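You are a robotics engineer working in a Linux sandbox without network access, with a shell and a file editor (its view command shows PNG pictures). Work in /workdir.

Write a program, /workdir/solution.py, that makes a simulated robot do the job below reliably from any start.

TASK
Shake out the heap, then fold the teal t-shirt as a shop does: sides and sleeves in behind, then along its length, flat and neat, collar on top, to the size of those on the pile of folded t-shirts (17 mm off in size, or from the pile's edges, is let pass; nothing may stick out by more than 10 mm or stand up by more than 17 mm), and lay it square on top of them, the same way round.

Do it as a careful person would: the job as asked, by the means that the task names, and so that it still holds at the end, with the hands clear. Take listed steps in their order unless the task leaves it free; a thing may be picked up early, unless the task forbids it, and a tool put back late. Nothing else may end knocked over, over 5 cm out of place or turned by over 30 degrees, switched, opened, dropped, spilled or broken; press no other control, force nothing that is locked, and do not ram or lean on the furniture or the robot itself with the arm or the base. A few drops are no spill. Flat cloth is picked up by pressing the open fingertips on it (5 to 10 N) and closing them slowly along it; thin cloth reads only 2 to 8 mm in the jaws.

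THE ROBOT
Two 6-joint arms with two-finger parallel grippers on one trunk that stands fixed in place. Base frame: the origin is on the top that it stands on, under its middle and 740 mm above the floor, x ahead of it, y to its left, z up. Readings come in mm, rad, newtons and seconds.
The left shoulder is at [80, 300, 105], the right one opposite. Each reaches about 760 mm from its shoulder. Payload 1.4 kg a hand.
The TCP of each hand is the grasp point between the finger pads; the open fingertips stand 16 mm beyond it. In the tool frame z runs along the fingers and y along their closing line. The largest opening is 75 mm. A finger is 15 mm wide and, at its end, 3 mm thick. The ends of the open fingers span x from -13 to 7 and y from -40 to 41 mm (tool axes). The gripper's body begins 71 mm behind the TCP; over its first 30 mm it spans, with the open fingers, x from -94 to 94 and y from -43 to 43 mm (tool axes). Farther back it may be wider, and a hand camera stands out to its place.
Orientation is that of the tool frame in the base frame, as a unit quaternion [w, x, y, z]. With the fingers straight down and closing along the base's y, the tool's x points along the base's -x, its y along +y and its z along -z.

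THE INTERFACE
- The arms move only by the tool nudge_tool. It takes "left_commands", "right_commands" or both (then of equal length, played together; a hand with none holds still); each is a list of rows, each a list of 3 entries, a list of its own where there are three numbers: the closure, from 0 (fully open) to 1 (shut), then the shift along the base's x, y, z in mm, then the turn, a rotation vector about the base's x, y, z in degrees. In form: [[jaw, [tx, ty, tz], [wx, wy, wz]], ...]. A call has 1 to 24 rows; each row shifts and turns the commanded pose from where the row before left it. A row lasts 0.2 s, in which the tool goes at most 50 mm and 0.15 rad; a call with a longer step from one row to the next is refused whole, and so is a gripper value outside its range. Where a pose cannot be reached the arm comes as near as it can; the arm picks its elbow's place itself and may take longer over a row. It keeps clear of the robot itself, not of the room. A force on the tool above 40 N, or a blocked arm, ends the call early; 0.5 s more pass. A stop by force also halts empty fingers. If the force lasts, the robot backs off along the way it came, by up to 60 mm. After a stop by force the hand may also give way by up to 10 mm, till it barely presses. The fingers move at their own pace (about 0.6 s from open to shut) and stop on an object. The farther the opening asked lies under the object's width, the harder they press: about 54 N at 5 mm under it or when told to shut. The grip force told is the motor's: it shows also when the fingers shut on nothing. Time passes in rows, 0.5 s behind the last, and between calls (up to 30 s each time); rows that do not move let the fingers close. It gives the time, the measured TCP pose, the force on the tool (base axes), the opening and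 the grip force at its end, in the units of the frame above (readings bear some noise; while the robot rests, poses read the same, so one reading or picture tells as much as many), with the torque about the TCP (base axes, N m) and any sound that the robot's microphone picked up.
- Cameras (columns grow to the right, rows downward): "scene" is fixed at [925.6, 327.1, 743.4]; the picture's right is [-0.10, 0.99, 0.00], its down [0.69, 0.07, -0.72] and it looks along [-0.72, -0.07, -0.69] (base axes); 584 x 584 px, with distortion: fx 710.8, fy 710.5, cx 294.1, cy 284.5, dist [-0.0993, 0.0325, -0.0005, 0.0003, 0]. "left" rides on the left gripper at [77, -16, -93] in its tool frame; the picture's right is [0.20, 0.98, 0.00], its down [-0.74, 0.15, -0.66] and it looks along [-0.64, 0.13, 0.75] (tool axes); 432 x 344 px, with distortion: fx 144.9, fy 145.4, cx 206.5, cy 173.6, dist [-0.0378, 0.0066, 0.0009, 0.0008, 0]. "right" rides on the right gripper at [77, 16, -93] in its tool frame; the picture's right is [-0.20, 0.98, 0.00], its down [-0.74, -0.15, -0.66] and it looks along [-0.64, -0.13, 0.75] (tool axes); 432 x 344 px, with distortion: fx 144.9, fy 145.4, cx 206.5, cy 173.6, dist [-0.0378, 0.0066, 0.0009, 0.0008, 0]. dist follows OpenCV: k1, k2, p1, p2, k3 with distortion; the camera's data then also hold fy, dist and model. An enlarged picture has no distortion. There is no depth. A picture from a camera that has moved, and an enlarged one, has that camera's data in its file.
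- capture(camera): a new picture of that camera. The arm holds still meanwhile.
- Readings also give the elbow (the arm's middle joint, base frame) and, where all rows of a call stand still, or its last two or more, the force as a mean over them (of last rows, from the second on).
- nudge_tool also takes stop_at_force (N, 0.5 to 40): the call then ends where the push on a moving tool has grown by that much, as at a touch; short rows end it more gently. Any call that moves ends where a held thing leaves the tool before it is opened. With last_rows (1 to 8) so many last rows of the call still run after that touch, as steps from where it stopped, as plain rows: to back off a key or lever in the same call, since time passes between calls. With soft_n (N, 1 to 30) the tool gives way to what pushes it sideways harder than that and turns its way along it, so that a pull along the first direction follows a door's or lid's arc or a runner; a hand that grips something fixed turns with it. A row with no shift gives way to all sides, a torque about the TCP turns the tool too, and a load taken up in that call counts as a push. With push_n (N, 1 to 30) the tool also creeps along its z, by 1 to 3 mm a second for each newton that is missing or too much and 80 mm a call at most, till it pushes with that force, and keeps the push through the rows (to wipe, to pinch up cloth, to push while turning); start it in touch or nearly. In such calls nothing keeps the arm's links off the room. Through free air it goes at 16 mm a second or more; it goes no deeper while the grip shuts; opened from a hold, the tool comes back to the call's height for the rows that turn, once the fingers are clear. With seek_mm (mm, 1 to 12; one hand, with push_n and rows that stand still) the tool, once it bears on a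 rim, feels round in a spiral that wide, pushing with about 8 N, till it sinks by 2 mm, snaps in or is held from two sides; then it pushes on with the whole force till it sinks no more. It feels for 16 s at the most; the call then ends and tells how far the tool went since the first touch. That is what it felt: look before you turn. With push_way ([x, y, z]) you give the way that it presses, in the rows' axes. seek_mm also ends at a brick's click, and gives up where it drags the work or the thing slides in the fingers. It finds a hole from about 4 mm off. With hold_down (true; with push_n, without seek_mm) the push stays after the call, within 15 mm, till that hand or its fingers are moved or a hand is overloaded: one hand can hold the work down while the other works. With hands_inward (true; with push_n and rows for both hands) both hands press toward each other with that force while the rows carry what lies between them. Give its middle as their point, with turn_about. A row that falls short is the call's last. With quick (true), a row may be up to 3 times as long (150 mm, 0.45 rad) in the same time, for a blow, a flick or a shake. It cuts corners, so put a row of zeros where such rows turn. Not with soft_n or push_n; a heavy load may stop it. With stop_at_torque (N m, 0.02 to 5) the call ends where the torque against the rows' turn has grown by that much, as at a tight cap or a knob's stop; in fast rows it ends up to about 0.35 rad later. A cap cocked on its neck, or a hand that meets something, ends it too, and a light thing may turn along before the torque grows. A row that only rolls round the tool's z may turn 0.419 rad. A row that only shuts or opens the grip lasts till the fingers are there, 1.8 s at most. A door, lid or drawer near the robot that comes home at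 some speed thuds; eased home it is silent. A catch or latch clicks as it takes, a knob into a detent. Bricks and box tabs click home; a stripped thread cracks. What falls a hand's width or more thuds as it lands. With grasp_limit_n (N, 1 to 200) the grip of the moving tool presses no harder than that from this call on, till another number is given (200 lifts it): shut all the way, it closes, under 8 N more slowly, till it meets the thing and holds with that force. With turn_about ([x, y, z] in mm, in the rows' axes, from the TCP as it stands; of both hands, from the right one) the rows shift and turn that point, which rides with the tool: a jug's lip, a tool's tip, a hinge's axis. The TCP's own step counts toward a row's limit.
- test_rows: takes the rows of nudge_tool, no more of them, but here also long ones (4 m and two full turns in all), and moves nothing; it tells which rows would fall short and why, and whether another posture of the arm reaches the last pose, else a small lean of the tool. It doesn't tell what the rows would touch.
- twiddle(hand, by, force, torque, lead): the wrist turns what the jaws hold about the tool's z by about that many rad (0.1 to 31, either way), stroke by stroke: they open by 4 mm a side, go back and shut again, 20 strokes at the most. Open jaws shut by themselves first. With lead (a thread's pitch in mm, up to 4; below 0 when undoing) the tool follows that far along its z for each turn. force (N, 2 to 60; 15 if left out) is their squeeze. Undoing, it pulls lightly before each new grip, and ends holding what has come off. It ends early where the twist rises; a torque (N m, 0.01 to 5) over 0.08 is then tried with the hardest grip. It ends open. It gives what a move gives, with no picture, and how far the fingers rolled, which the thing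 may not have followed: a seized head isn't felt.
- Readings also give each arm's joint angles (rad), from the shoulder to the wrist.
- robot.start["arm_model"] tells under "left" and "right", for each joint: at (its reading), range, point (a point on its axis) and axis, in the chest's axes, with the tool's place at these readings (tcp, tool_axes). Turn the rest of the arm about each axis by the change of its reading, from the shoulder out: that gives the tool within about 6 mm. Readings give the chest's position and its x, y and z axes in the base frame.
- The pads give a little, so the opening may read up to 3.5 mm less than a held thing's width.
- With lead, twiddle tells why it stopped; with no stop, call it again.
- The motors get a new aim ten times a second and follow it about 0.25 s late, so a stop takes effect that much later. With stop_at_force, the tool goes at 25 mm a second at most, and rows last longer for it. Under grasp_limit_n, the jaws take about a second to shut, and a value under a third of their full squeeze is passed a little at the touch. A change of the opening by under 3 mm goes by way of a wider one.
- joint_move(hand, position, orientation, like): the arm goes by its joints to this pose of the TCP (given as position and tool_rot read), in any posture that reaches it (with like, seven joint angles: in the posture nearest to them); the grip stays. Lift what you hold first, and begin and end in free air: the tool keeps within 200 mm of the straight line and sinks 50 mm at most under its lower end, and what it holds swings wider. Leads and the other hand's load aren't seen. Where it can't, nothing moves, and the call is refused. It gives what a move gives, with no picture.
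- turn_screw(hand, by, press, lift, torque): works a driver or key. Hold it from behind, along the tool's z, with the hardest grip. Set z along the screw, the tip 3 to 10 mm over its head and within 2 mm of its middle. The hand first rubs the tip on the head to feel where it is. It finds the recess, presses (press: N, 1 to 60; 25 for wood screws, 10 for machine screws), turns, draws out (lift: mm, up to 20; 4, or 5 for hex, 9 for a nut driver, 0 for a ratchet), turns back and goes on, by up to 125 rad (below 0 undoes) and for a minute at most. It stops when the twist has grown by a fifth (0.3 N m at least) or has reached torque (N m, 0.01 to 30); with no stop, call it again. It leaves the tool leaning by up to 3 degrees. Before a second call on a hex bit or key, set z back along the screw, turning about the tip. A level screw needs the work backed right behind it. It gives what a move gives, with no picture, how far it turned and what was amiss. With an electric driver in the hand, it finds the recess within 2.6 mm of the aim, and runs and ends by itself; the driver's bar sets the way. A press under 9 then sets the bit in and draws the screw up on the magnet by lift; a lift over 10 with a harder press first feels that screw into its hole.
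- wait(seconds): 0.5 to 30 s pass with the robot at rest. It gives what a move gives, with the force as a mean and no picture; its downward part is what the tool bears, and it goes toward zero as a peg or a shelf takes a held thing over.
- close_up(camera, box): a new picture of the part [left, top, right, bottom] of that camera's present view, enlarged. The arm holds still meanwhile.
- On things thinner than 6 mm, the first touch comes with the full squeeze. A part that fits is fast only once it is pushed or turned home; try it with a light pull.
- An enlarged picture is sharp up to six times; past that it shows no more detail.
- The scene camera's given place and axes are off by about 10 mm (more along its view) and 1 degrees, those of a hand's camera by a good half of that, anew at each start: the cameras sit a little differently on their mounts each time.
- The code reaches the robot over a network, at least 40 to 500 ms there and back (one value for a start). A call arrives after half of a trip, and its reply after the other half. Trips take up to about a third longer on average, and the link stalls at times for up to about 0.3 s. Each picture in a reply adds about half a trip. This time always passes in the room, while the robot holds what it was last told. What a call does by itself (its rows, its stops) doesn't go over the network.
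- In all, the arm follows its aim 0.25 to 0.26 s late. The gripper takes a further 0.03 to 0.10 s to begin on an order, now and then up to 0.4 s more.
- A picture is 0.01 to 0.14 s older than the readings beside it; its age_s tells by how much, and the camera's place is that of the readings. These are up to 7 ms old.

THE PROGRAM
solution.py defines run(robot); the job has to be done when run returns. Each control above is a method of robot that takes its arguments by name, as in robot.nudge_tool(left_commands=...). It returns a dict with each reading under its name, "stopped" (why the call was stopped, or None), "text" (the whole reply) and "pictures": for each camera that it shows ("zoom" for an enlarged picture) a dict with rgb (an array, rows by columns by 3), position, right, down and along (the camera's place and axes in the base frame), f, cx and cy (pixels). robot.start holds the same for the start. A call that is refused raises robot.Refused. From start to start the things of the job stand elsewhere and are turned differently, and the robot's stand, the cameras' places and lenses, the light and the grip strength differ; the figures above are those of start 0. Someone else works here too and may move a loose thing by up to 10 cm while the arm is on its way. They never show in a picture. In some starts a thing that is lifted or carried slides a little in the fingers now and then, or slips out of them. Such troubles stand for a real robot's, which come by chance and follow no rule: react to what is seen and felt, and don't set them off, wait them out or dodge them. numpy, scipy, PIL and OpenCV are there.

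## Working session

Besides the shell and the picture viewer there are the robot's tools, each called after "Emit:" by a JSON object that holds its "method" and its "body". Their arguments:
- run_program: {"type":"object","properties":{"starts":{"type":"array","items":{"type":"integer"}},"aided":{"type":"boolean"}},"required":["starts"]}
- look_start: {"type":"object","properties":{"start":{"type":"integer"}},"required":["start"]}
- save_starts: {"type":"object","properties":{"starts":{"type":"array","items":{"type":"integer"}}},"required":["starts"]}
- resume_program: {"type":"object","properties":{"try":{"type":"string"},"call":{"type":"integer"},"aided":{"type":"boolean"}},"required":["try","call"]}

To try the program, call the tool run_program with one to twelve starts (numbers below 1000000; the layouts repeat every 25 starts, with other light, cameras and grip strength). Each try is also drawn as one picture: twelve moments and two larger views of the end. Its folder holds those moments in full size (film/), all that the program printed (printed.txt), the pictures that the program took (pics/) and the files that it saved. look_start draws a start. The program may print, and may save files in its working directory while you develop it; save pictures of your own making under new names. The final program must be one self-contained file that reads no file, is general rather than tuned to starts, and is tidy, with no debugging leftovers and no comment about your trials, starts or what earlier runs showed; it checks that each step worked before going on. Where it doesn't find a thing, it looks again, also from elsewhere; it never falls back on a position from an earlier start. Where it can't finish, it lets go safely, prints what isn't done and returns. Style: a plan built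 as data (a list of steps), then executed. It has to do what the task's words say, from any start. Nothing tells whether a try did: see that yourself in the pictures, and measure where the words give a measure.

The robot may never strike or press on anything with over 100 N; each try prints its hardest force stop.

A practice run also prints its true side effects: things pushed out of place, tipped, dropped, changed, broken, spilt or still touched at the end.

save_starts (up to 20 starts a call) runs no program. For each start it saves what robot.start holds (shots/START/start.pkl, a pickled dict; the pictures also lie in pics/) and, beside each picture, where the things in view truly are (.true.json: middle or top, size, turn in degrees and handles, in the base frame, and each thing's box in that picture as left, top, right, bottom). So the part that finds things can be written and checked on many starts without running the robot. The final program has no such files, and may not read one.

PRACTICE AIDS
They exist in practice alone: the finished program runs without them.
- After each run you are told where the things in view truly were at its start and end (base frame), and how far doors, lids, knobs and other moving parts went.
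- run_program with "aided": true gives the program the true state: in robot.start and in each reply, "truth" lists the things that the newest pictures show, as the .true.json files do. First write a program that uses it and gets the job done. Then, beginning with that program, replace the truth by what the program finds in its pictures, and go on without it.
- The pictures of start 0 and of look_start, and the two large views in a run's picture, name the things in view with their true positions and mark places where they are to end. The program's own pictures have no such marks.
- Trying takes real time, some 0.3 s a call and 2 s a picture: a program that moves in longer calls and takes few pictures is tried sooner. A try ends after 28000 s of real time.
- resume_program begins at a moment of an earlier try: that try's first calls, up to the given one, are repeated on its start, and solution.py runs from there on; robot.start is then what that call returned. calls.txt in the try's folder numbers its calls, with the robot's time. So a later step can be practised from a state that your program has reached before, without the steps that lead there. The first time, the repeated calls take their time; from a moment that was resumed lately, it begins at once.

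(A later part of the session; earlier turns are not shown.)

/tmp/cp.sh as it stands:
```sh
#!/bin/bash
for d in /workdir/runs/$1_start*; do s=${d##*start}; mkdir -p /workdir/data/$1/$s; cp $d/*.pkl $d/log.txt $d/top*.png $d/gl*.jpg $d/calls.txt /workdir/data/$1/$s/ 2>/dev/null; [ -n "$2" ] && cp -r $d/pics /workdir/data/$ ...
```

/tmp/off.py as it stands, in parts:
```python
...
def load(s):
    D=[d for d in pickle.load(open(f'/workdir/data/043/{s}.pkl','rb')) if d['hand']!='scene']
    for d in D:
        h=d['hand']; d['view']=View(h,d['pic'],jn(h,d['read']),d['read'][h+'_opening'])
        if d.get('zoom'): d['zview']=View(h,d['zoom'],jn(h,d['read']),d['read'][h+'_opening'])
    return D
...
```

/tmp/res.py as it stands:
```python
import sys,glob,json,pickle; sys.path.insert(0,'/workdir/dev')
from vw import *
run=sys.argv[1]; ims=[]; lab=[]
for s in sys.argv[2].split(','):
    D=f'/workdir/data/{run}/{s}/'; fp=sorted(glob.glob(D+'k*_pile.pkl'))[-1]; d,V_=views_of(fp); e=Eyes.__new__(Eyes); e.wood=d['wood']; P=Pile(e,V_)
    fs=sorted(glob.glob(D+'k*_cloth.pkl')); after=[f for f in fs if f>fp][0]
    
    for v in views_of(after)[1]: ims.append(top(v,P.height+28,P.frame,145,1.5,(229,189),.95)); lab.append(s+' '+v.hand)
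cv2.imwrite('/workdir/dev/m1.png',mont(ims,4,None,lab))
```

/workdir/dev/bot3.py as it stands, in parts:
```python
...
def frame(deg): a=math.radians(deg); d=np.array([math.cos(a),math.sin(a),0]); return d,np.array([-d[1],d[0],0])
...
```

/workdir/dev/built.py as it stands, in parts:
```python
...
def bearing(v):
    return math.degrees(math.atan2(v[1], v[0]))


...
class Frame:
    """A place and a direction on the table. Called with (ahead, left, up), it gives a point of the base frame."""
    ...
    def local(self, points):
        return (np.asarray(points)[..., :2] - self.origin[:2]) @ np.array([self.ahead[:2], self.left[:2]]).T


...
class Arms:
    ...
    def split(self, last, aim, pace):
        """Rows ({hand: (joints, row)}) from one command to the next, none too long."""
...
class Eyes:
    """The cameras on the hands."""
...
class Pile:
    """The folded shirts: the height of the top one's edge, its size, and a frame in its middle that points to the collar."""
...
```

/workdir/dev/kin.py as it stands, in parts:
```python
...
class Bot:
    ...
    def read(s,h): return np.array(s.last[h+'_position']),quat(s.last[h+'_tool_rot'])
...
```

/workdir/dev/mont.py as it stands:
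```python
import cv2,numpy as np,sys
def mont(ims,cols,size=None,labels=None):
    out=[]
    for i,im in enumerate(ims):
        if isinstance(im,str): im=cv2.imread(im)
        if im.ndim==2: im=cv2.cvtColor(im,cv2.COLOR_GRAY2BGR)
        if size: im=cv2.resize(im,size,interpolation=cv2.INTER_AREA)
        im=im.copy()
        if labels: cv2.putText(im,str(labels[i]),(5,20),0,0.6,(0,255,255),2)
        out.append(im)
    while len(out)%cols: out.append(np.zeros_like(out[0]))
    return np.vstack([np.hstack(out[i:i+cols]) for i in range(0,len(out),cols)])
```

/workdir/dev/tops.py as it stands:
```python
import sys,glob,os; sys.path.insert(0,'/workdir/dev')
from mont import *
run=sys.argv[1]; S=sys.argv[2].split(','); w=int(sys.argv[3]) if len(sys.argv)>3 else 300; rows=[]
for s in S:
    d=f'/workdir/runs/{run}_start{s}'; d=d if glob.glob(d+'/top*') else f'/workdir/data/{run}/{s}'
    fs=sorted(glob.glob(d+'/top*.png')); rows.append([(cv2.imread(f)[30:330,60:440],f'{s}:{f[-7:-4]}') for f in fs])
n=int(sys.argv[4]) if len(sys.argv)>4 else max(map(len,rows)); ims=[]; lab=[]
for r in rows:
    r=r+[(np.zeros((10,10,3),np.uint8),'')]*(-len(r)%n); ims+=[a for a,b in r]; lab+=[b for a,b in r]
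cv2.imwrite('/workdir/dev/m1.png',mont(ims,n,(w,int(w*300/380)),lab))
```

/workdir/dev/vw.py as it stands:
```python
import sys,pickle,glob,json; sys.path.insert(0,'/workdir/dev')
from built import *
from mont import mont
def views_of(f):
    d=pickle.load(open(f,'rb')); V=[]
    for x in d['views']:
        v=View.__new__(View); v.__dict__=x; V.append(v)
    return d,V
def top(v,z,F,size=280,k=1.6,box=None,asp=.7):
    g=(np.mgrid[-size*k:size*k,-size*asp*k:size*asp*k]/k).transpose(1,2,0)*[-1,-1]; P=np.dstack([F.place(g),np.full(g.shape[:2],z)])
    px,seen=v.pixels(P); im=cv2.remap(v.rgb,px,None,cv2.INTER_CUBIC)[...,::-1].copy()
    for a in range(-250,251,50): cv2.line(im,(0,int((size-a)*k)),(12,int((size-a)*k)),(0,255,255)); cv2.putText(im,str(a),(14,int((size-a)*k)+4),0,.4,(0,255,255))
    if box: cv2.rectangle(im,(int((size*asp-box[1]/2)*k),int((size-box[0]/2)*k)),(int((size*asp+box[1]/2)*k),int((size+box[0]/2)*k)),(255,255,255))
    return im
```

Emit:
{"method": "run_program", "body": {"starts": [1,3,6,7,9,10,12,14,17,18,20,23], "aided": true}}

```text
start 1: the program ran to its end; ended at 456 s after 217 calls; force stops 0; side effects: none; picture: runs/056_start1/film.png
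truly, at the start (base frame, mm): teal t-shirt middle [472.0, 137.0, 32.0], its own corners (two of the hem, then the upper outer ends) [[531.0, 84.0, 1.0], [474.0, 129.0, 1.0], [507.0, 241.0, 1.0], [457.0, 44.0, 1.0]], the middle of its top edge [429.0, 212.0, 5.0], 21% lying open; folded orange t-shirt middle [254.0, -185.0, 31.0], turned 35.0 degrees; folded blue t-shirt middle [249.0, -176.0, 10.0], turned 33.0 degrees; lid middle [212.0, 622.0, 126.0], turned 45.0 degrees; pickle crock middle [212.0, 622.0, 61.0], turned 45.0 degrees; stone mortar middle [99.0, 523.0, 45.0], turned 45.0 degrees
truly, at the end (base frame, mm): teal t-shirt middle [390.0, 270.0, 15.0], its own corners (two of the hem, then the upper outer ends) [[408.0, 82.0, 2.0], [310.0, 143.0, 2.0], [430.0, 332.0, 22.0], [456.0, 156.0, 1.0]], the middle of its top edge [485.0, 389.0, 2.0], 41% lying open; folded orange t-shirt middle [255.0, -185.0, 31.0], turned 35.0 degrees; folded blue t-shirt middle [249.0, -176.0, 10.0], turned 33.0 degrees; lid middle [212.0, 622.0, 126.0], turned 45.0 degrees
string the heap out
shake it out by two corners
shake it out by two corners
lay it flat from its hem
fold the first side in behind
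fold the second side in behind
fold it along its length onto the pile
not good enough: a part sticks out; forced
string the heap out
Not done: the teal shirt is not neatly folded on the pile.

start 3: the program ran to its end; ended at 403 s after 215 calls; force stops 0; side effects: none; picture: runs/056_start3/film.png
truly, at the start (base frame, mm): teal t-shirt middle [490.0, 146.0, 32.0], its own corners (two of the hem, then the upper outer ends) [[430.0, 198.0, 1.0], [488.0, 154.0, 1.0], [455.0, 42.0, 1.0], [505.0, 239.0, 1.0]], the middle of its top edge [533.0, 71.0, 5.0], 20% lying open; folded orange t-shirt middle [255.0, -192.0, 31.0], turned 42.0 degrees; folded blue t-shirt middle [248.0, -185.0, 10.0], turned 39.0 degrees
truly, at the end (base frame, mm): teal t-shirt middle [397.0, 211.0, 19.0], its own corners (two of the hem, then the upper outer ends) [[446.0, 388.0, 11.0], [402.0, 213.0, 45.0], [332.0, 163.0, 1.0], [406.0, 152.0, 48.0]], the middle of its top edge [371.0, 110.0, 3.0], 31% lying open; folded orange t-shirt middle [255.0, -192.0, 31.0], turned 42.0 degrees; folded blue t-shirt middle [248.0, -185.0, 10.0], turned 39.0 degrees
string the heap out
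shake it out by two corners
lay it flat from its hem
fold the first side in behind
fold the second side in behind
fold it along its length onto the pile
not good enough: a part sticks out; forced
string the heap out
string the heap out
Not done: the teal shirt is not neatly folded on the pile.

start 6: the program ran to its end; ended at 440 s after 236 calls; force stops 0; side effects: none; picture: runs/056_start6/film.png
truly, at the start (base frame, mm): teal t-shirt middle [490.0, 146.0, 32.0], its own corners (two of the hem, then the upper outer ends) [[430.0, 198.0, 1.0], [488.0, 154.0, 1.0], [455.0, 42.0, 1.0], [505.0, 239.0, 1.0]], the middle of its top edge [533.0, 71.0, 5.0], 20% lying open; folded orange t-shirt middle [267.0, -187.0, 31.0], turned 50.0 degrees; folded blue t-shirt middle [253.0, -184.0, 10.0], turned 47.0 degrees; lid middle [212.0, 622.0, 126.0], turned 45.0 degrees; pickle crock middle [212.0, 622.0, 61.0], turned 45.0 degrees; stone mortar middle [99.0, 523.0, 45.0], turned 45.0 degrees
truly, at the end (base frame, mm): teal t-shirt middle [249.0, 240.0, 11.0], its own corners (two of the hem, then the upper outer ends) [[329.0, 419.0, 42.0], [351.0, 334.0, 5.0], [251.0, 21.0, 5.0], [371.0, 232.0, 2.0]], the middle of its top edge [151.0, 101.0, 6.0], 41% lying open; folded orange t-shirt middle [267.0, -187.0, 31.0], turned 50.0 degrees; folded blue t-shirt middle [253.0, -184.0, 10.0], turned 47.0 degrees
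string the heap out
shake it out by two corners
lay it flat from its hem
fold the first side in behind
fold the second side in behind
fold it along its length onto the pile
not good enough: it is off the pile's edges; a part sticks out; forced
string the heap out
string the heap out
shake it out by two corners
Not done: the teal shirt is not neatly folded on the pile.

start 7: the program ran to its end; ended at 472 s after 246 calls; force stops 0; side effects: none; picture: runs/056_start7/film.png
truly, at the start (base frame, mm): teal t-shirt middle [472.0, 137.0, 32.0], its own corners (two of the hem, then the upper outer ends) [[531.0, 84.0, 1.0], [474.0, 129.0, 1.0], [507.0, 241.0, 1.0], [457.0, 44.0, 1.0]], the middle of its top edge [429.0, 212.0, 5.0], 21% lying open; folded orange t-shirt middle [211.0, -103.0, 31.0], turned 57.0 degrees; folded blue t-shirt middle [195.0, -104.0, 10.0], turned 54.0 degrees; pickle crock middle [212.0, 622.0, 61.0], turned 45.0 degrees; stone mortar middle [99.0, 523.0, 45.0], turned 45.0 degrees
truly, at the end (base frame, mm): teal t-shirt middle [390.0, 299.0, 18.0], its own corners (two of the hem, then the upper outer ends) [[464.0, 438.0, 11.0], [352.0, 370.0, 42.0], [387.0, 172.0, 17.0], [440.0, 229.0, 1.0]], the middle of its top edge [367.0, 157.0, 17.0], 29% lying open; folded orange t-shirt middle [210.0, -112.0, 31.0], turned 54.0 degrees; folded blue t-shirt middle [194.0, -109.0, 10.0], turned 52.0 degrees
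string the heap out
shake it out by two corners
shake it out by two corners
lay it flat from its hem
fold the first side in behind
fold the second side in behind
fold it along its length onto the pile
not good enough: it is off the pile's edges; a part sticks out; forced
string the heap out
string the heap out
Not done: the teal shirt is not neatly folded on the pile.

start 9: the program ran to its end; ended at 494 s after 220 calls; force stops 0; side effects: none; picture: runs/056_start9/film.png
truly, at the start (base frame, mm): teal t-shirt middle [490.0, 146.0, 32.0], its own corners (two of the hem, then the upper outer ends) [[430.0, 198.0, 1.0], [488.0, 154.0, 1.0], [455.0, 42.0, 1.0], [505.0, 239.0, 1.0]], the middle of its top edge [533.0, 71.0, 5.0], 20% lying open; folded orange t-shirt middle [204.0, -88.0, 31.0], turned 55.0 degrees; folded blue t-shirt middle [188.0, -89.0, 10.0], turned 52.0 degrees; lid middle [212.0, 622.0, 126.0], turned 45.0 degrees; pickle crock middle [212.0, 622.0, 61.0], turned 45.0 degrees; stone mortar middle [99.0, 523.0, 45.0], turned 45.0 degrees
truly, at the end (base frame, mm): teal t-shirt middle [398.0, 258.0, 20.0], its own corners (two of the hem, then the upper outer ends) [[461.0, 431.0, 10.0], [330.0, 241.0, 32.0], [387.0, 161.0, 1.0], [466.0, 187.0, 1.0]], the middle of its top edge [398.0, 138.0, 9.0], 32% lying open; folded orange t-shirt middle [205.0, -89.0, 31.0], turned 55.0 degrees; lid middle [212.0, 622.0, 126.0], turned 45.0 degrees; folded blue t-shirt middle [188.0, -89.0, 10.0], turned 52.0 degrees
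string the heap out
shake it out by two corners
lay it flat from its hem
fold the first side in behind
fold the second side in behind
fold it along its length onto the pile
not good enough: it is off in size; it is off the pile's edges; a part sticks out; forced
string the heap out
string the heap out
Not done: the teal shirt is not neatly folded on the pile.

start 10: the program ran to its end; ended at 506 s after 216 calls; force stops 0; side effects: none; picture: runs/056_start10/film.png
truly, at the start (base frame, mm): teal t-shirt middle [490.0, 146.0, 32.0], its own corners (two of the hem, then the upper outer ends) [[430.0, 198.0, 1.0], [488.0, 154.0, 1.0], [455.0, 42.0, 1.0], [505.0, 239.0, 1.0]], the middle of its top edge [533.0, 71.0, 5.0], 20% lying open; folded orange t-shirt middle [256.0, -133.0, 31.0], turned 53.0 degrees; folded blue t-shirt middle [240.0, -133.0, 10.0], turned 51.0 degrees; pickle crock middle [212.0, 622.0, 61.0], turned 45.0 degrees; stone mortar middle [99.0, 523.0, 45.0], turned 45.0 degrees
truly, at the end (base frame, mm): teal t-shirt middle [402.0, 256.0, 16.0], its own corners (two of the hem, then the upper outer ends) [[376.0, 80.0, 2.0], [293.0, 127.0, 9.0], [412.0, 276.0, 40.0], [449.0, 179.0, 1.0]], the middle of its top edge [455.0, 366.0, 26.0], 33% lying open; folded orange t-shirt middle [256.0, -134.0, 31.0], turned 53.0 degrees; folded blue t-shirt middle [240.0, -133.0, 10.0], turned 51.0 degrees
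string the heap out
shake it out by two corners
shake it out by two corners
lay it flat from its hem
fold the first side in behind
fold the second side in behind
fold it along its length onto the pile
not good enough: forced
string the heap out
Not done: the teal shirt is not neatly folded on the pile.

start 12: the program ran to its end; ended at 482 s after 226 calls; force stops 0; side effects: none; picture: runs/056_start12/film.png
truly, at the start (base frame, mm): teal t-shirt middle [490.0, 146.0, 32.0], its own corners (two of the hem, then the upper outer ends) [[430.0, 198.0, 1.0], [488.0, 154.0, 1.0], [455.0, 42.0, 1.0], [505.0, 239.0, 1.0]], the middle of its top edge [533.0, 71.0, 5.0], 20% lying open; folded orange t-shirt middle [208.0, -90.0, 31.0], turned 48.0 degrees; folded blue t-shirt middle [195.0, -86.0, 10.0], turned 46.0 degrees; lid middle [212.0, 622.0, 126.0], turned 45.0 degrees; pickle crock middle [212.0, 622.0, 61.0], turned 45.0 degrees; stone mortar middle [99.0, 523.0, 45.0], turned 45.0 degrees
truly, at the end (base frame, mm): teal t-shirt middle [382.0, 245.0, 14.0], its own corners (two of the hem, then the upper outer ends) [[421.0, 451.0, 36.0], [469.0, 221.0, 7.0], [297.0, 48.0, 10.0], [297.0, 233.0, 1.0]], the middle of its top edge [386.0, 124.0, 2.0], 39% lying open; folded orange t-shirt middle [207.0, -91.0, 31.0], turned 48.0 degrees; folded blue t-shirt middle [195.0, -86.0, 10.0], turned 46.0 degrees
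string the heap out
shake it out by two corners
lay it flat from its hem
fold the first side in behind
fold the second side in behind
fold it along its length onto the pile
not good enough: it is off in size; it is off the pile's edges; a part sticks out; forced
string the heap out
string the heap out
Not done: the teal shirt is not neatly folded on the pile.

start 14: the program ran to its end; ended at 500 s after 268 calls; force stops 0; side effects: none; picture: runs/056_start14/film.png
truly, at the start (base frame, mm): teal t-shirt middle [490.0, 146.0, 32.0], its own corners (two of the hem, then the upper outer ends) [[430.0, 198.0, 1.0], [488.0, 154.0, 1.0], [455.0, 42.0, 1.0], [505.0, 239.0, 1.0]], the middle of its top edge [533.0, 71.0, 5.0], 20% lying open; folded orange t-shirt middle [250.0, -169.0, 31.0], turned 60.0 degrees; folded blue t-shirt middle [235.0, -171.0, 10.0], turned 57.0 degrees; lid middle [212.0, 622.0, 126.0], turned 45.0 degrees; pickle crock middle [212.0, 622.0, 61.0], turned 45.0 degrees; stone mortar middle [99.0, 523.0, 45.0], turned 45.0 degrees
truly, at the end (base frame, mm): teal t-shirt middle [355.0, 230.0, 13.0], its own corners (two of the hem, then the upper outer ends) [[335.0, 165.0, 41.0], [357.0, 98.0, 2.0], [241.0, 44.0, 14.0], [474.0, 403.0, 9.0]], the middle of its top edge [395.0, 223.0, 6.0], 41% lying open; folded orange t-shirt middle [250.0, -169.0, 31.0], turned 60.0 degrees; folded blue t-shirt middle [235.0, -171.0, 10.0], turned 57.0 degrees
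string the heap out
shake it out by two corners
lay it flat from its hem
fold the first side in behind
fold the second side in behind
fold it along its length onto the pile
not good enough: it is off the pile's edges; a part sticks out; forced
string the heap out
string the heap out
shake it out by two corners
string the heap out
Not done: the teal shirt is not neatly folded on the pile.

start 17: the program ran to its end; ended at 421 s after 246 calls; force stops 0; side effects: none; picture: runs/056_start17/film.png
truly, at the start (base frame, mm): teal t-shirt middle [490.0, 146.0, 32.0], its own corners (two of the hem, then the upper outer ends) [[430.0, 198.0, 1.0], [488.0, 154.0, 1.0], [455.0, 42.0, 1.0], [505.0, 239.0, 1.0]], the middle of its top edge [533.0, 71.0, 5.0], 20% lying open; folded orange t-shirt middle [242.0, -122.0, 31.0], turned 15.0 degrees; folded blue t-shirt middle [233.0, -118.0, 10.0], turned 12.0 degrees; stone mortar middle [99.0, 523.0, 45.0], turned 45.0 degrees
truly, at the end (base frame, mm): teal t-shirt middle [397.0, 250.0, 27.0], its own corners (two of the hem, then the upper outer ends) [[485.0, 382.0, 2.0], [384.0, 294.0, 40.0], [404.0, 160.0, 6.0], [356.0, 249.0, 1.0]], the middle of its top edge [309.0, 156.0, 12.0], 30% lying open; folded orange t-shirt middle [242.0, -122.0, 31.0], turned 15.0 degrees; folded blue t-shirt middle [233.0, -118.0, 10.0], turned 12.0 degrees
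string the heap out
shake it out by two corners
shake it out by two corners
string the heap out
trouble: the shirt has moved
string the heap out
trouble: the shirt has moved
string the heap out
trouble: the shirt has moved
string the heap out
trouble: the shirt has moved
string the heap out
trouble: the shirt has moved
string the heap out
string the heap out
Not done: the teal shirt is not neatly folded on the pile.

start 18: the program ran to its end; ended at 478 s after 254 calls; force stops 0; side effects: none; picture: runs/056_start18/film.png
truly, at the start (base frame, mm): teal t-shirt middle [490.0, 146.0, 32.0], its own corners (two of the hem, then the upper outer ends) [[430.0, 198.0, 1.0], [488.0, 154.0, 1.0], [455.0, 42.0, 1.0], [505.0, 239.0, 1.0]], the middle of its top edge [533.0, 71.0, 5.0], 20% lying open; folded orange t-shirt middle [226.0, -106.0, 31.0], turned 45.0 degrees; folded blue t-shirt middle [217.0, -101.0, 10.0], turned 43.0 degrees; lid middle [212.0, 622.0, 126.0], turned 45.0 degrees; pickle crock middle [212.0, 622.0, 61.0], turned 45.0 degrees; stone mortar middle [99.0, 523.0, 45.0], turned 45.0 degrees
truly, at the end (base frame, mm): teal t-shirt middle [309.0, 238.0, 8.0], its own corners (two of the hem, then the upper outer ends) [[376.0, 431.0, 8.0], [282.0, 253.0, 18.0], [127.0, 127.0, 12.0], [538.0, 259.0, 8.0]], the middle of its top edge [353.0, 87.0, 2.0], 59% lying open; folded orange t-shirt middle [226.0, -106.0, 31.0], turned 45.0 degrees; folded blue t-shirt middle [217.0, -101.0, 10.0], turned 43.0 degrees
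string the heap out
shake it out by two corners
lay it flat from its hem
fold the first side in behind
fold the second side in behind
fold it along its length onto the pile
not good enough: forced
string the heap out
string the heap out
shake it out by two corners
Not done: the teal shirt is not neatly folded on the pile.

start 20: the program ran to its end; ended at 474 s after 234 calls; force stops 0; side effects: none; picture: runs/056_start20/film.png
truly, at the start (base frame, mm): teal t-shirt middle [472.0, 137.0, 32.0], its own corners (two of the hem, then the upper outer ends) [[531.0, 84.0, 1.0], [474.0, 129.0, 1.0], [507.0, 241.0, 1.0], [457.0, 44.0, 1.0]], the middle of its top edge [429.0, 212.0, 5.0], 21% lying open; folded orange t-shirt middle [255.0, -186.0, 31.0], turned 45.0 degrees; folded blue t-shirt middle [246.0, -181.0, 10.0], turned 42.0 degrees; lid middle [212.0, 622.0, 126.0], turned 45.0 degrees; pickle crock middle [212.0, 622.0, 61.0], turned 45.0 degrees; stone mortar middle [99.0, 523.0, 45.0], turned 45.0 degrees
truly, at the end (base frame, mm): teal t-shirt middle [377.0, 241.0, 17.0], its own corners (two of the hem, then the upper outer ends) [[453.0, 373.0, 20.0], [377.0, 242.0, 33.0], [352.0, 147.0, 2.0], [373.0, 171.0, 22.0]], the middle of its top edge [344.0, 94.0, 15.0], 25% lying open; folded orange t-shirt middle [255.0, -186.0, 31.0], turned 45.0 degrees; folded blue t-shirt middle [246.0, -181.0, 10.0], turned 42.0 degrees; lid middle [212.0, 622.0, 126.0], turned 45.0 degrees
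string the heap out
shake it out by two corners
shake it out by two corners
lay it flat from its hem
fold the first side in behind
fold the second side in behind
fold it along its length onto the pile
not good enough: forced
string the heap out
string the heap out
Not done: the teal shirt is not neatly folded on the pile.

start 23: the program ran to its end; ended at 459 s after 223 calls; force stops 0; side effects: none; picture: runs/056_start23/film.png
truly, at the start (base frame, mm): teal t-shirt middle [472.0, 137.0, 32.0], its own corners (two of the hem, then the upper outer ends) [[531.0, 84.0, 1.0], [474.0, 129.0, 1.0], [507.0, 241.0, 1.0], [457.0, 44.0, 1.0]], the middle of its top edge [429.0, 212.0, 5.0], 21% lying open; folded orange t-shirt middle [251.0, -115.0, 31.0], turned 77.0 degrees; folded blue t-shirt middle [243.0, -115.0, 10.0], turned 74.0 degrees; lid middle [212.0, 622.0, 126.0], turned 45.0 degrees; pickle crock middle [212.0, 622.0, 61.0], turned 45.0 degrees; stone mortar middle [99.0, 523.0, 45.0], turned 45.0 degrees
truly, at the end (base frame, mm): teal t-shirt middle [394.0, 260.0, 16.0], its own corners (two of the hem, then the upper outer ends) [[268.0, 54.0, 2.0], [439.0, 120.0, 2.0], [400.0, 362.0, 5.0], [337.0, 248.0, 1.0]], the middle of its top edge [407.0, 439.0, 4.0], 37% lying open; folded orange t-shirt middle [251.0, -115.0, 31.0], turned 77.0 degrees; folded blue t-shirt middle [243.0, -115.0, 10.0], turned 74.0 degrees
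string the heap out
shake it out by two corners
shake it out by two corners
lay it flat from its hem
fold the first side in behind
fold the second side in behind
fold it along its length onto the pile
not good enough: it is off the pile's edges; a part sticks out; forced
string the heap out
Not done: the teal shirt is not neatly folded on the pile.
```

```bash
/tmp/cp.sh 056 p; cd /workdir/dev; for s in 1 3 6 7 9 10 12 14 18 20 23; do echo "$s $(grep -m1 VARIANT /workdir/data/056/$s/log.txt | tr -d "' " | cut -c8-40) $(grep -m1 RESULT /workdir/data/056/$s/log.txt | cut -c29-)"; done; python /tmp/c4.py 056 | sed 's/None/-/g'; python /tmp/d1.py 056; python /tmp/res.py 056 1,3,6,7,9,10,12,14,18,20,23; python - <<'E'
import cv2
im=cv2.imread('/workdir/dev/m1.png'); cv2.imwrite('/workdir/dev/m1.png',cv2.resize(im,None,fx=.8,fy=.8,interpolation=cv2.INTER_AREA))
E
```

```text
/dev/vda        252G  9.3G   72G  12% /
1 {half:38,first:-10,second:-3,hem:  1,6,1,-4 size 2,2 bulges 11,5,2 hump 6.0 pile 217 178 31.5
3 {half:32,first:-10,second:-3,hem:  -3,2,-3,-4 size -6,-2 bulges 11,8,3 hump 8.0 pile 215 178 31.5
6 {half:38,first:-10,second:1,hem:-  -4,14,-3,-2 size -7,12 bulges 11,10,3 hump 8.0 pile 214 178 31.5
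7 {half:32,first:-10,second:1,hem:-  -6,12,-2,-5 size -8,7 bulges 16,3,2 hump 12.0 pile 220 177 31.5
9 {half:38,first:-10,second:-3,hem:  -7,19,-3,0 size -10,19 bulges 14,10,2 hump 8.0 pile 219 173 31.5
10 {half:32,first:-10,second:-3,hem:  -8,0,3,-13 size -6,-13 bulges 6,4,4 hump 10.0 pile 215 175 31.5
12 {half:38,first:-10,second:1,hem:-  -8,20,2,1 size -6,21 bulges 17,13,3 hump 10.0 pile 215 174 31.5
14 {half:32,first:-10,second:1,hem:-  1,15,-3,-3 size -2,12 bulges 8,10,5 hump 14.0 pile 214 176 31.5
18 {half:32,first:-10,second:-3,hem:  1,-6,-1,-1 size 0,-7 bulges 2,5,4 hump 10.0 pile 220 179 31.5
20 {half:38,first:-10,second:1,hem:-  -4,8,3,-3 size -1,5 bulges 8,8,6 hump 10.0 pile 220 178 31.5
23 {half:32,first:-10,second:1,hem:-  10,18,-3,-8 size 8,10 bulges 6,12,18 hump 10.0 pile 216 177 31.5
056  1 [38, -, -, -3] 1st 86->91 2nd 78 | strip 171 171 170 172 170 167 162 | final 189 186 174 163 | L  88  90  86  81 R 101  96  89  81
056  3 [32, -, -, -3] 1st 81->88 2nd 77 | strip 167 167 164 164 164 163 163 | final 186 180 168 149 | L  91  90  81  71 R  94  90  86  77
056  6 [38, -, -, 1] 1st 85->91 2nd 86 | strip 182 181 177 176 173 173 173 | final 200 196 179 169 | L  92  91  82  80 R 108 104  97  89
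056  7 [32, -, -, 1] 1st 81->88 2nd 80 | strip 164 170 168 170 167 167 168 | final 195 189 176 164 | L  89  89  87  84 R 106 100  89  80
056  9 [38, -, -, -3] 1st 88->93 2nd 73 | strip 170 170 166 167 168 166 169 | final 203 196 178 167 | L  92  89  81  80 R 111 107  97  87
056 10 [32, -, -, -3] 1st 77->78 2nd 84 | strip 160 163 161 163 160 164 166 | final 167 166 165 163 | L  74  77  77  80 R  94  90  88  83
056 12 [38, -, -, 1] 1st 83->85 2nd 77 | strip 164 164 163 163 163 163 161 | final 207 191 176 161 | L  94  89  80  75 R 113 102  96  85
056 14 [32, -, -, 1] 1st 79->82 2nd 90 | strip 178 173 173 173 173 173 171 | final 196 193 179 170 | L  88  87  80  78 R 108 106  99  92
056 18 [32, -, -, -3] 1st 81->82 2nd 82 | strip 162 164 164 168 171 175 180 | final 180 180 175 167 | L  92  93  88  78 R  88  87  87  89
056 20 [38, -, -, 1] 1st 82->86 2nd 86 | strip 167 173 171 171 170 170 170 | final 194 188 176 164 | L  92  89  83  77 R 102  99  93  88
056 23 [32, -, -, 1] 1st 78->88 2nd 86 | strip 167 177 174 177 170 177 178 | final 167 184 186 175 | L  64  75  77  83 R 103 109 108  92
056  1 38 ('7.5', '7.9') | 1st sleeve -100, -52 moves   17,  15 edge  82 flare  13 | 2nd  -86,  32 moves   21,  -7 edge  89 flare   5 | neck shift  -5
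056  3 32 ('7.1', '6.8') | 1st sleeve -118, -46 moves   28,   4 edge  82 flare  17 | 2nd  -96,  35 moves   19,   5 edge  85 flare   0 | neck shift  -8
056  6 38 ('7.8', '7.1') | 1st sleeve  -92, -46 moves   32,  30 edge  87 flare  21 | 2nd  -92,  41 moves   44, -22 edge  94 flare  -2 | neck shift -15
056  7 32 ('6.9', '7.3') | 1st sleeve -113, -44 moves   30,  11 edge  79 flare  24 | 2nd -100,  30 moves   44,   9 edge  88 flare   3 | neck shift -13
056  9 38 ('7.0', '6.9') | 1st sleeve -119, -22 moves   44,   5 edge  85 flare  17 | 2nd -113,  33 moves   55,  -8 edge  88 flare  14 | neck shift  -9
056 10 32 ('7.5', '8.6') | 1st sleeve -137, -18 moves   64,  20 edge  78 flare   9 | 2nd -117,  43 moves   30,   1 edge  85 flare  -2 | neck shift -10
056 12 38 ('6.8', '6.8') | 1st sleeve -125,  -9 moves   52,  46 edge  78 flare  39 | 2nd  -84,  37 moves   24,   4 edge  88 flare  -6 | neck shift -26
056 14 32 ('6.8', '6.7') | 1st sleeve  -94, -25 moves   34,  65 edge  83 flare  37 | 2nd  -88,  52 moves   37,  -8 edge  92 flare -12 | neck shift -28
056 18 32 ('7.9', '6.7') | 1st sleeve -121, -47 moves   13,  -2 edge  79 flare  11 | 2nd -122,  23 moves   10,  10 edge  84 flare   9 | neck shift   5
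056 20 38 ('7.3', '7.2') | 1st sleeve  -95, -44 moves   12,  41 edge  80 flare  22 | 2nd -105,  50 moves   22,  -6 edge  91 flare   0 | neck shift -11
056 23 32 ('6.5', '6.4') | 1st sleeve -106, -48 moves   46,  71 edge  84 flare  28 | 2nd -113,  37 moves   67, -29 edge  88 flare -21 | neck shift -39
```

View /workdir/dev/m1.png

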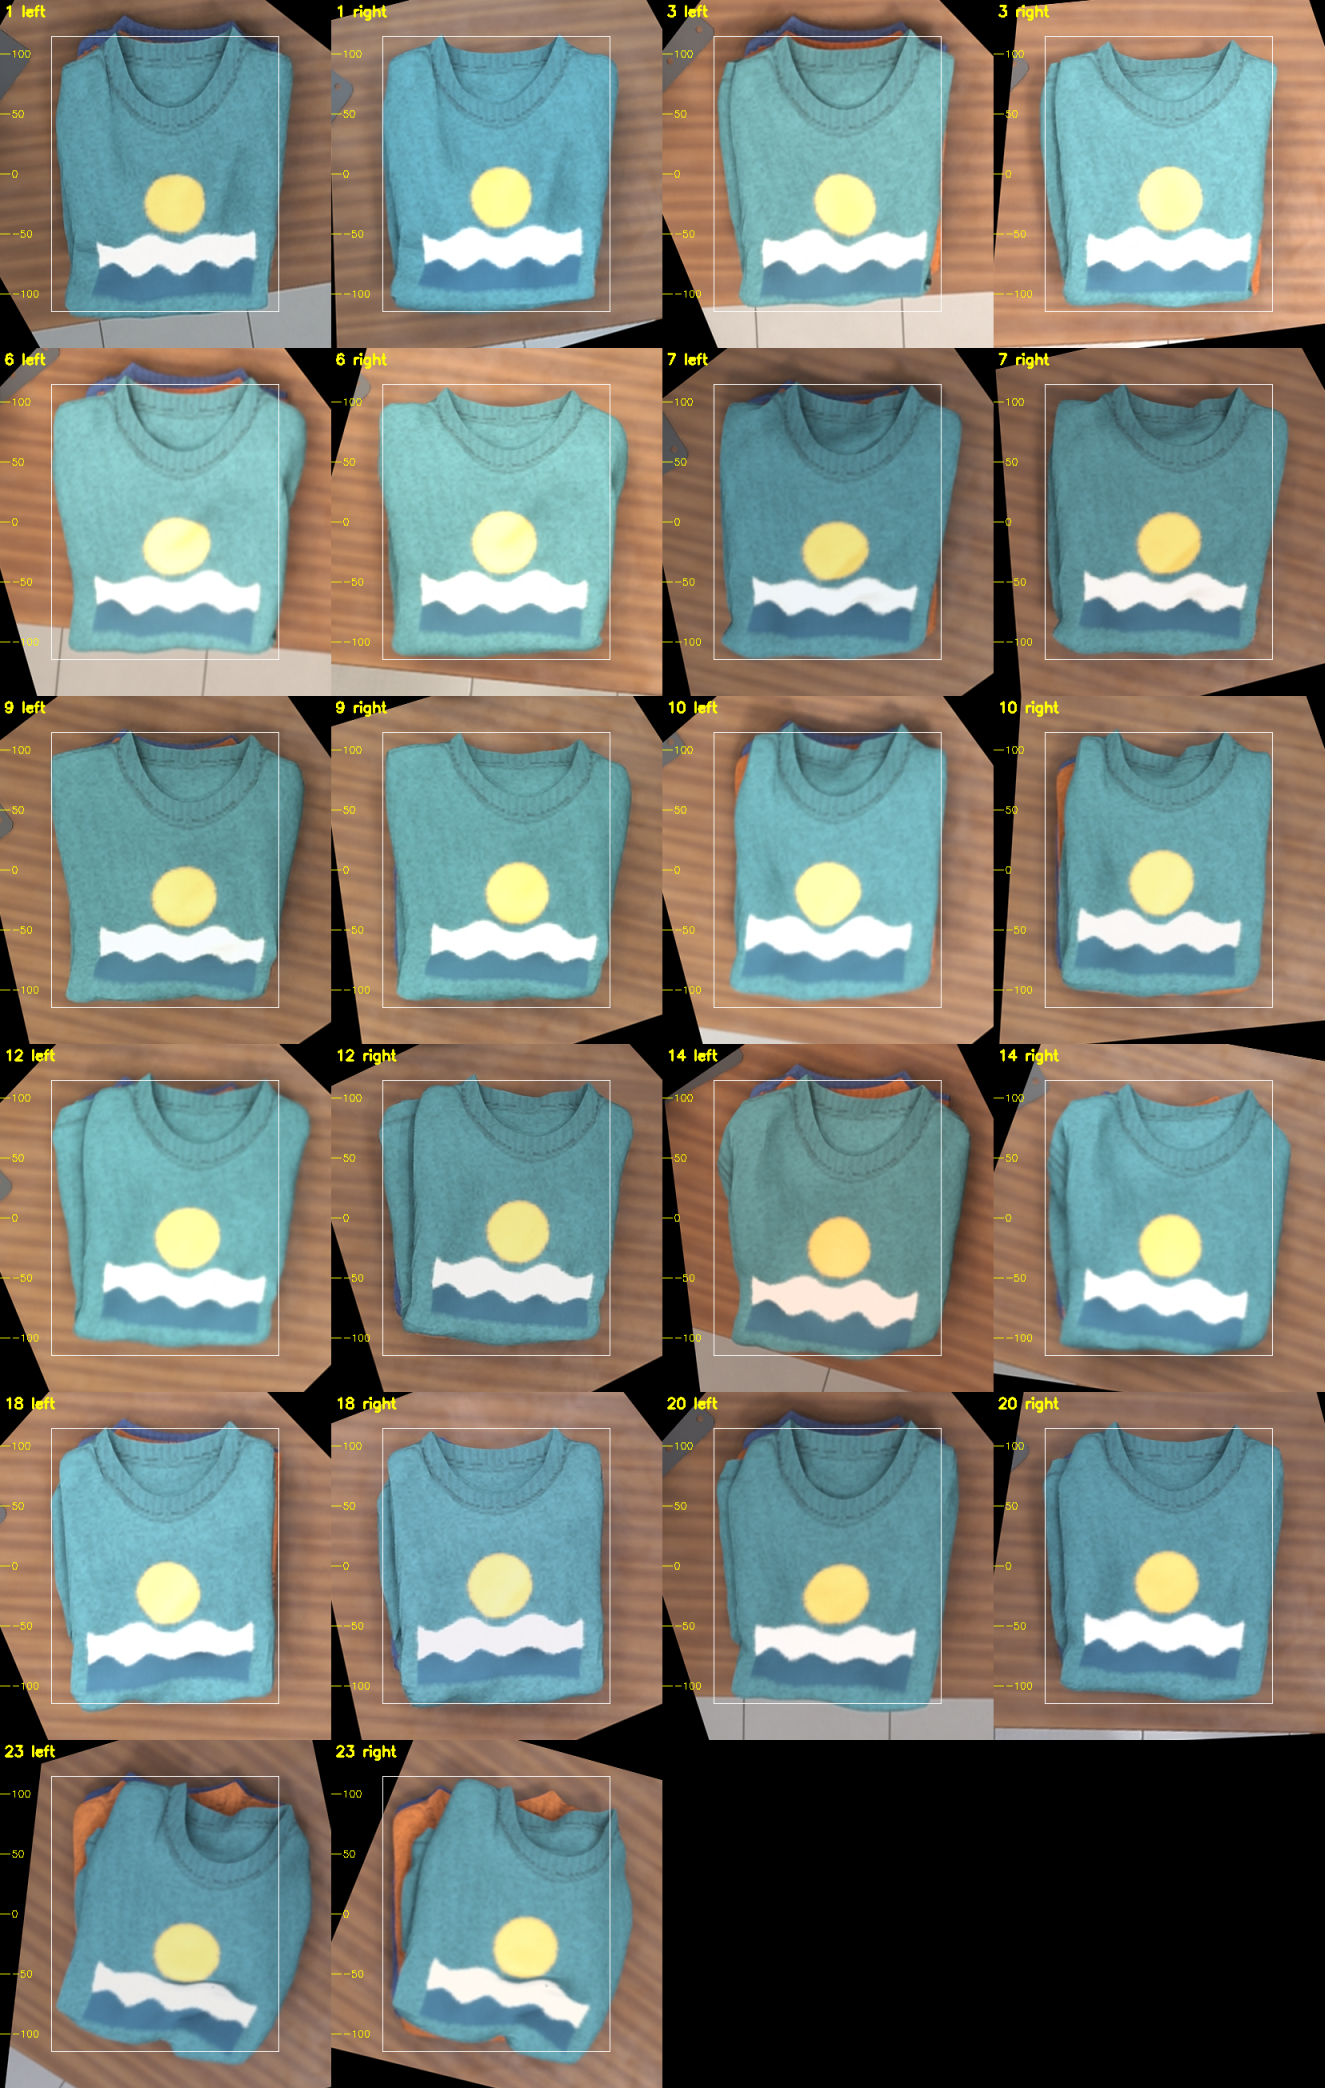

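```bash
cd /workdir/dev; cat > /tmp/d2.py <<'E'
import sys,re,glob,json; sys.path.insert(0,'/workdir/dev')
from vw import *
for run in sys.argv[1:]:
  for d in sorted(glob.glob(f'/workdir/data/{run}/*'),key=lambda x:int(x.split('/')[-1])):
    L=open(d+'/log.txt').read(); parts=L.split('OP '); var=re.search(r'VARIANT (.*)',L); var=eval(var.group(1)) if var else {}
    for i,p in enumerate(parts):
        if p.startswith('fold it along') and 'SEEN' in p and glob.glob(d+'/k*_pile.pkl') and parts[i-1].startswith('fold the second') and not d.endswith('/24'):
            pre=parts[i-1]; m=re.findall(r'sides\? (-?\d+),(-?\d+) (-?\d+)',pre)[-1]; F=Frame((int(m[0]),int(m[1])),int(m[2]))
            ld=lambda q,j: pickle.load(open(f"{d}/k{re.findall(r'SEEN k([0-9]+)',q)[j]}_cloth.pkl",'rb'))
            c=ld(pre,-1); oc=F.local(np.array(c['truth']['own_corners'])); nk=F.local(np.array(c['truth']['neck']))
            h0=oc[:2,1].mean()
            mv=[(w,np.array(eval(a),float),np.array(eval(b),float)) for w,a,b in re.findall(r'\.(\w+) t=\S+ r\d+ \| l (\S+) e \S+ F \S+ op [\d.]+ \| r (\S+) e',p)]
            sh=[x for x in mv if x[0]=='shut'][-1]; gl,gr=F.local(sh[1]),F.local(sh[2])
            out=f"{run} {d.split('/')[-1]:>2} {var.get('half')} pinch l {gl[0]:.0f},{gl[1]:.0f} r {gr[0]:.0f},{gr[1]:.0f} z {sh[1][2]:.0f},{sh[2][2]:.0f}"
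            lines=p.split('\n'); last=None
            for ln in lines:
                mm=re.search(r'carry t=\S+ r\d+ \| l (\S+) e \S+ F \S+ op [\d.]+ \| r (\S+) e',ln)
                if mm: last=[np.array(eval(x),float) for x in mm.groups()]
                mm=re.match(r'\s+(?:gl\d+ )?(\[\[\[.*\]\]) ',ln)
                if mm and last is not None and last[0][2]>200:
                    t=eval(mm.group(1)); G=Frame((last[0]+last[1])/2,bearing(last[0]-last[1])+90); o=G.local(np.array(t[0])); n=G.local(np.array(t[1]))
                    out+=f" | dz {last[0][2]-last[1][2]:3.0f} span {np.linalg.norm(last[0]-last[1]):.0f} neck {n[1]-nk[1]:3.0f} hem {o[:2,1].mean()-h0:3.0f}"
                if 'SEEN' in ln: break
            k=re.findall(r'SEEN k(\d+)',p)[0]; fp=[f for f in sorted(glob.glob(d+'/k*_pile.pkl')) if f<f'{d}/k{k}'][-1]; dd,V_=views_of(fp); ey=Eyes.__new__(Eyes); ey.wood=dd['wood']; P=Pile(ey,V_)
            c2=ld(p,0); n2=P.frame.local(np.array(c2['truth']['neck'])); oc2=P.frame.local(np.array(c2['truth']['own_corners']))
            e=[P.frame.local(x) for x in last]
            print(out,f"| end l {e[0][0]:.0f},{e[0][1]:.0f} r {e[1][0]:.0f},{e[1][1]:.0f} neck {n2[1]-nk[1]:3.0f} hem {oc2[:2,1].mean()-h0:3.0f} at {oc2[:2,0].mean():.0f} pile {P.frame.angle%360:.0f}")
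E
python /tmp/d2.py 052 053 054 055 056
```

```text
052  1 58 pinch l -225,-61 r -225,59 z 9,5 | dz  -2 span 118 neck  -7 hem  -4 | dz   0 span 122 neck -10 hem  -6 | end l -78,-64 r -73,57 neck  -2 hem -11 at 60 pile 124
052  3 58 pinch l -225,-58 r -224,60 z 5,6 | dz   1 span 116 neck  -9 hem -16 | dz   3 span 120 neck -12 hem -22 | end l -80,-58 r -81,63 neck  -7 hem -12 at 67 pile 132
052  6 58 pinch l -230,-62 r -226,57 z 0,4 | dz   2 span 120 neck -14 hem  -9 | dz   1 span 117 neck  -9 hem  -9 | end l -80,-60 r -83,62 neck   3 hem  -2 at 66 pile 139
052  7 58 pinch l -222,-58 r -225,58 z 8,6 | dz   3 span 119 neck  10 hem   0 | dz   3 span 120 neck  13 hem   5 | end l -74,-58 r -78,62 neck  10 hem   7 at 74 pile 148
052  8 58 pinch l -223,-62 r -223,58 z 1,4 | dz   0 span 120 neck  -6 hem   3 | dz  -1 span 122 neck  -2 hem   1 | end l -77,-54 r -74,63 neck -15 hem   1 at 67 pile 134
052 17 66 pinch l -224,-64 r -227,71 z 2,0 | dz  -7 span 129 neck  22 hem   3 | dz   0 span 134 neck   8 hem -10 | end l -81,-64 r -75,68 neck  -0 hem  -5 at 53 pile 108
052 20 66 pinch l -223,-68 r -224,65 z 1,3 | dz   3 span 131 neck  26 hem -11 | dz   3 span 134 neck  35 hem  -7 | end l -77,-63 r -78,68 neck  32 hem  -9 at 70 pile 137
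052 21 66 pinch l -220,-67 r -226,64 z 3,5 | dz   5 span 133 neck  -5 hem  21 | dz   6 span 134 neck   2 hem  34 | end l -78,-69 r -78,69 neck  -1 hem  26 at 80 pile 138
053  1 38 pinch l -226,-42 r -224,37 z 10,5 | dz   3 span 74 neck -15 hem  21 | dz   6 span 78 neck -11 hem  16 | end l -77,-37 r -77,42 neck  -3 hem  31 at 33 pile 125
053  6 38 pinch l -223,-44 r -214,39 z 4,6 | dz   1 span 78 neck -25 hem   3 | dz   2 span 79 neck -30 hem  -9 | end l -76,-36 r -76,43 neck -21 hem   3 at 90 pile 138
053  7 44 pinch l -228,-44 r -222,44 z 10,5 | dz  -1 span 87 neck  15 hem -11 | dz   4 span 88 neck  13 hem -19 | end l -73,-44 r -81,46 neck  10 hem -21 at 70 pile 148
053  8 32 pinch l -218,-34 r -215,34 z 6,4 | dz   3 span 64 neck -21 hem  -2 | dz  -1 span 65 neck -27 hem  -4 | end l -76,-29 r -74,35 neck -13 hem   7 at 81 pile 134
053 12 44 pinch l -223,-48 r -220,45 z 3,5 | dz   0 span 93 neck -21 hem   9 | dz   3 span 88 neck -19 hem  15 | end l -78,-48 r -73,46 neck -12 hem  19 at 89 pile 139
053 17 32 pinch l -223,-36 r -221,39 z 7,0 | dz   4 span 68 neck   8 hem   1 | dz   3 span 67 neck   8 hem   2 | end l -71,-37 r -74,33 neck -17 hem  -5 at 71 pile 108
053 20 38 pinch l -225,-41 r -224,42 z 3,4 | dz   3 span 79 neck  -5 hem  -9 | dz   3 span 81 neck -15 hem -19 | end l -78,-38 r -82,43 neck  -8 hem -12 at 74 pile 137
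053 21 44 pinch l -225,-44 r -222,46 z 5,6 | dz   0 span 91 neck   5 hem  -4 | dz   4 span 89 neck  -2 hem  -8 | end l -72,-45 r -77,45 neck  -6 hem  -2 at 74 pile 138
054  1 52 pinch l -222,-51 r -217,55 z 8,5 | dz   1 span 105 neck -16 hem -20 | dz   4 span 109 neck -18 hem -19 | end l -74,-55 r -70,53 neck  -3 hem -11 at 61 pile 124
054  5 52 pinch l -217,-54 r -222,52 z 3,6 | dz   0 span 107 neck -11 hem  -7 | dz   2 span 108 neck  -8 hem  -5 | end l -75,-53 r -78,55 neck  -3 hem  -7 at 76 pile 147
054  6 61 pinch l -221,-62 r -217,57 z 0,4 | dz   1 span 120 neck -19 hem  -6 | dz   1 span 118 neck  -9 hem  -1 | end l -79,-60 r -75,63 neck -13 hem  -3 at 83 pile 139
054  7 52 pinch l -225,-52 r -223,52 z 8,5 | dz   3 span 103 neck  17 hem -14 | dz   5 span 107 neck  15 hem -13 | end l -76,-52 r -77,54 neck  12 hem -10 at 74 pile 148Traceback (most recent call last):
  File "/tmp/d2.py", line 26, in <module>
    e=[P.frame.local(x) for x in last]
                                 ^^^^
TypeError: 'NoneType' object is not iterable
```

```bash
cd /workdir/dev; awk '/OP fold it along/{f=1} f' /workdir/data/056/23/log.txt | head -22 | cut -c1-200; grep -nE "^OP|TROUBLE|place|stance|SEEN" /workdir/data/056/17/log.txt | cut -c1-150 | sed -n 12,40p; python tops.py 056 17,3,6,7,9,12,14,18,20 220 0 2>/dev/null; python - <<'E'
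import sys,glob,re; sys.path.insert(0,'/workdir/dev')
from mont import *
ims=[];lab=[]
for s in (17,3,6,7,9,12,14,18,20):
    d=f'/workdir/data/056/{s}'; L=open(d+'/log.txt').read(); ks=re.findall(r'SEEN k(\d+)',L[L.index('FAULTS'):] if 'FAULTS' in L else L)
    if s==17: ks=ks[2:5]+ks[-2:]
    for k in ks: ims.append(cv2.imread(f'{d}/top{k}.png')[30:330,60:440]); lab.append(f'{s}:{k}')
cv2.imwrite('/workdir/dev/m1.png',mont(ims,6,(280,221),lab))
E
```

```text
OP fold it along its length onto the pile min 32
  overlook.travel t=355.1 r11 | l 257,62,411 e 2,-1,1 F -1,1,-2 op 0.0 | r 324,-143,410 e -2,3,1 F -1,1,-2 op 0.0 gap 151  
  stance 458 ['l yaw 56 tilt -40 lean 1', 'r yaw 52 tilt 26 lean -0']
  pinch.travel t=365.0 r15 | l 410,76,172 e -10,-14,39 F 1,0,1 op 74.9 | r 288,-50,274 e -4,-3,2 F 0,0,1 op 74.3 gap 131  
  pinch.travel t=366.6 r2 | l 423,91,131 e 3,1,-2 F -2,1,0 op 74.9 | r 335,12,129 e -5,1,-4 F 1,1,0 op 74.3 gap 48  
  fold_onto_pile.pinch t=369.4 r5 | l 405,72,39 e 1,-2,3 F 1,1,1 op 74.9 | r 357,29,31 e 0,2,-4 F 0,0,2 op 74.3 gap 28  
  pinch.press t=371.5 r24 | l 405,77,7 e 1,2,-1 F 2,0,9 op 74.8 | r 357,32,7 e 1,5,2 F -1,-2,7 op 74.2 gap 20  
  pinch.shut t=374.7 r91 | l 405,75,7 e 0,0,-1 F 2,0,10 op 6.5 | r 355,33,7 e 0,6,2 F -1,-2,7 op 6.4 gap 19  
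  pinch.shut t=375.6 r15 | l 405,75,7 e 0,0,-1 F 2,0,10 op 6.5 | r 355,33,7 e 0,6,2 F -2,-2,8 op 6.4 gap 19  
  carry.carry t=380.1 r73 | l 404,74,280 e 0,-1,3 F 0,1,-1 op 6.2 | r 357,31,270 e 1,4,-6 F 0,0,-2 op 6.3 gap 29  
     [[[400,11,92],[451,60,97],[387,72,146],[406,35,140]],[382,83,85],[[481,37,109],[415,147,111],[305,65,99],[329,-13,240]]] 0.13 303.0
  carry.carry t=385.1 r64 | l 124,-58,277 e 4,-5,3 F -2,0,-2 op 6.2 | r 102,-119,272 e -5,0,-1 F 0,0,1 op 6.2 gap 28  
     gl015 [[[112,-109,85],[155,-58,90],[95,-59,142],[117,-84,134]],[86,-44,91]] 0.12 300.0
  carry.carry t=391.3 r101 | l 329,-94,75 e -1,0,5 F -4,2,0 op 6.2 | r 316,-159,67 e 0,2,-3 F -3,1,-1 op 6.2 gap 37  
    ['l yaw 50 tilt -42 lean 6', 'r yaw 90 tilt 48 lean 26']
     gl016 [[[193,-119,54],[213,-57,44],[210,-74,73],[220,-91,58]],[184,-50,43]] 0.23 97.0
  release.grip t=392.8 r29 | l 329,-94,76 e 0,0,6 F -5,2,0 op 37.4 | r 316,-160,67 e 0,1,-2 F -2,1,-1 op 37.0 gap 39  
  fold_onto_pile.release t=395.0 r25 | l 375,-102,152 e 2,1,-5 F 0,0,1 op 37.4 | r 359,-169,157 e -1,0,-1 F -1,1,0 op 37.0 gap 58  
  overlook.travel t=400.7 r6 | l 271,30,383 e 17,-31,-27 F 2,0,3 op 0.3 | r 322,-132,364 e 3,4,-9 F 0,-2,-1 op 0.2 gap 107  
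  overlook.travel t=402.2 r2 | l 247,64,406 e -6,3,-3 F 2,2,3 op 0.3 | r 322,-143,409 e -3,2,-1 F 1,-1,-2 op 0.2 gap 155  
SEEN k017 area 35652 mid 261,-100 print 302,-109 ('[[[192,-118,52],[212,-58,43],[208,-73,71],[219,-90,57]],[184,-50,43]]', 0.26, 88.0)
RESULT back,right,front,left 10,18,-3,-8 size 8,10 bulges 6,12,18 hump 10.0 pile 216 177 31.5
59:  stance 31 ['l yaw 99 tilt 30 lean 0', 'r yaw 99 tilt 30 lean 0']
78:SEEN k007 area 55604 mid 417,492 print 500,531 ('[[[392,33,2],[331,160,81],[368,150,389],[180,155,2]],[368,190,143]]', 0.19, 410.0)
80:OP string the heap out min 22
81:  place 430,450 80 cost 5
82:  stance 127 ['l yaw 1 tilt 30 lean -0']
84:TROUBLE the shirt has moved
91:SEEN k009 area 53940 mid 386,469 print None ('[[[359,14,2],[345,152,84],[339,119,385],[209,191,3]],[397,164,144]]', 0.18, 410.0)
94:OP string the heap out min 26
95:  place 430,450 80 cost 5
96:  stance 118 ['l yaw 5 tilt 30 lean -0']
98:TROUBLE the shirt has moved
105:SEEN k011 area 57656 mid 383,478 print None ('[[[420,118,2],[301,144,90],[361,141,394],[198,111,5]],[313,200,153]]', 0.15, 419.0)
108:OP string the heap out min 29
109:  place 430,450 80 cost 5
110:  stance 118 ['l yaw 5 tilt 30 lean -0']
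112:TROUBLE the shirt has moved
119:SEEN k013 area 50008 mid 381,470 print None ('[[[408,71,2],[315,160,85],[350,126,386],[188,132,2]],[375,188,144]]', 0.17, 413.0)
122:OP string the heap out min 33
123:  place 430,450 80 cost 5
124:  stance 113 ['l yaw 8 tilt 30 lean -0']
126:TROUBLE the shirt has moved
133:SEEN k015 area 51384 mid 376,472 print None ('[[[348,13,2],[299,148,82],[356,126,378],[185,83,3]],[359,182,136]]', 0.17, 406.0)
136:OP string the heap out min 36
137:  place 430,450 80 cost 5
138:  stance 117 ['l yaw 5 tilt 30 lean -0']
140:TROUBLE the shirt has moved
144:SEEN k017 area 51088 mid 360,198 print 400,230 ('[[[346,24,2],[345,187,6],[461,340,53],[201,98,5]],[415,231,1]]', 0.35, 53.0)
146:OP string the heap out min 37
147:  place 430,450 80 cost 5
```

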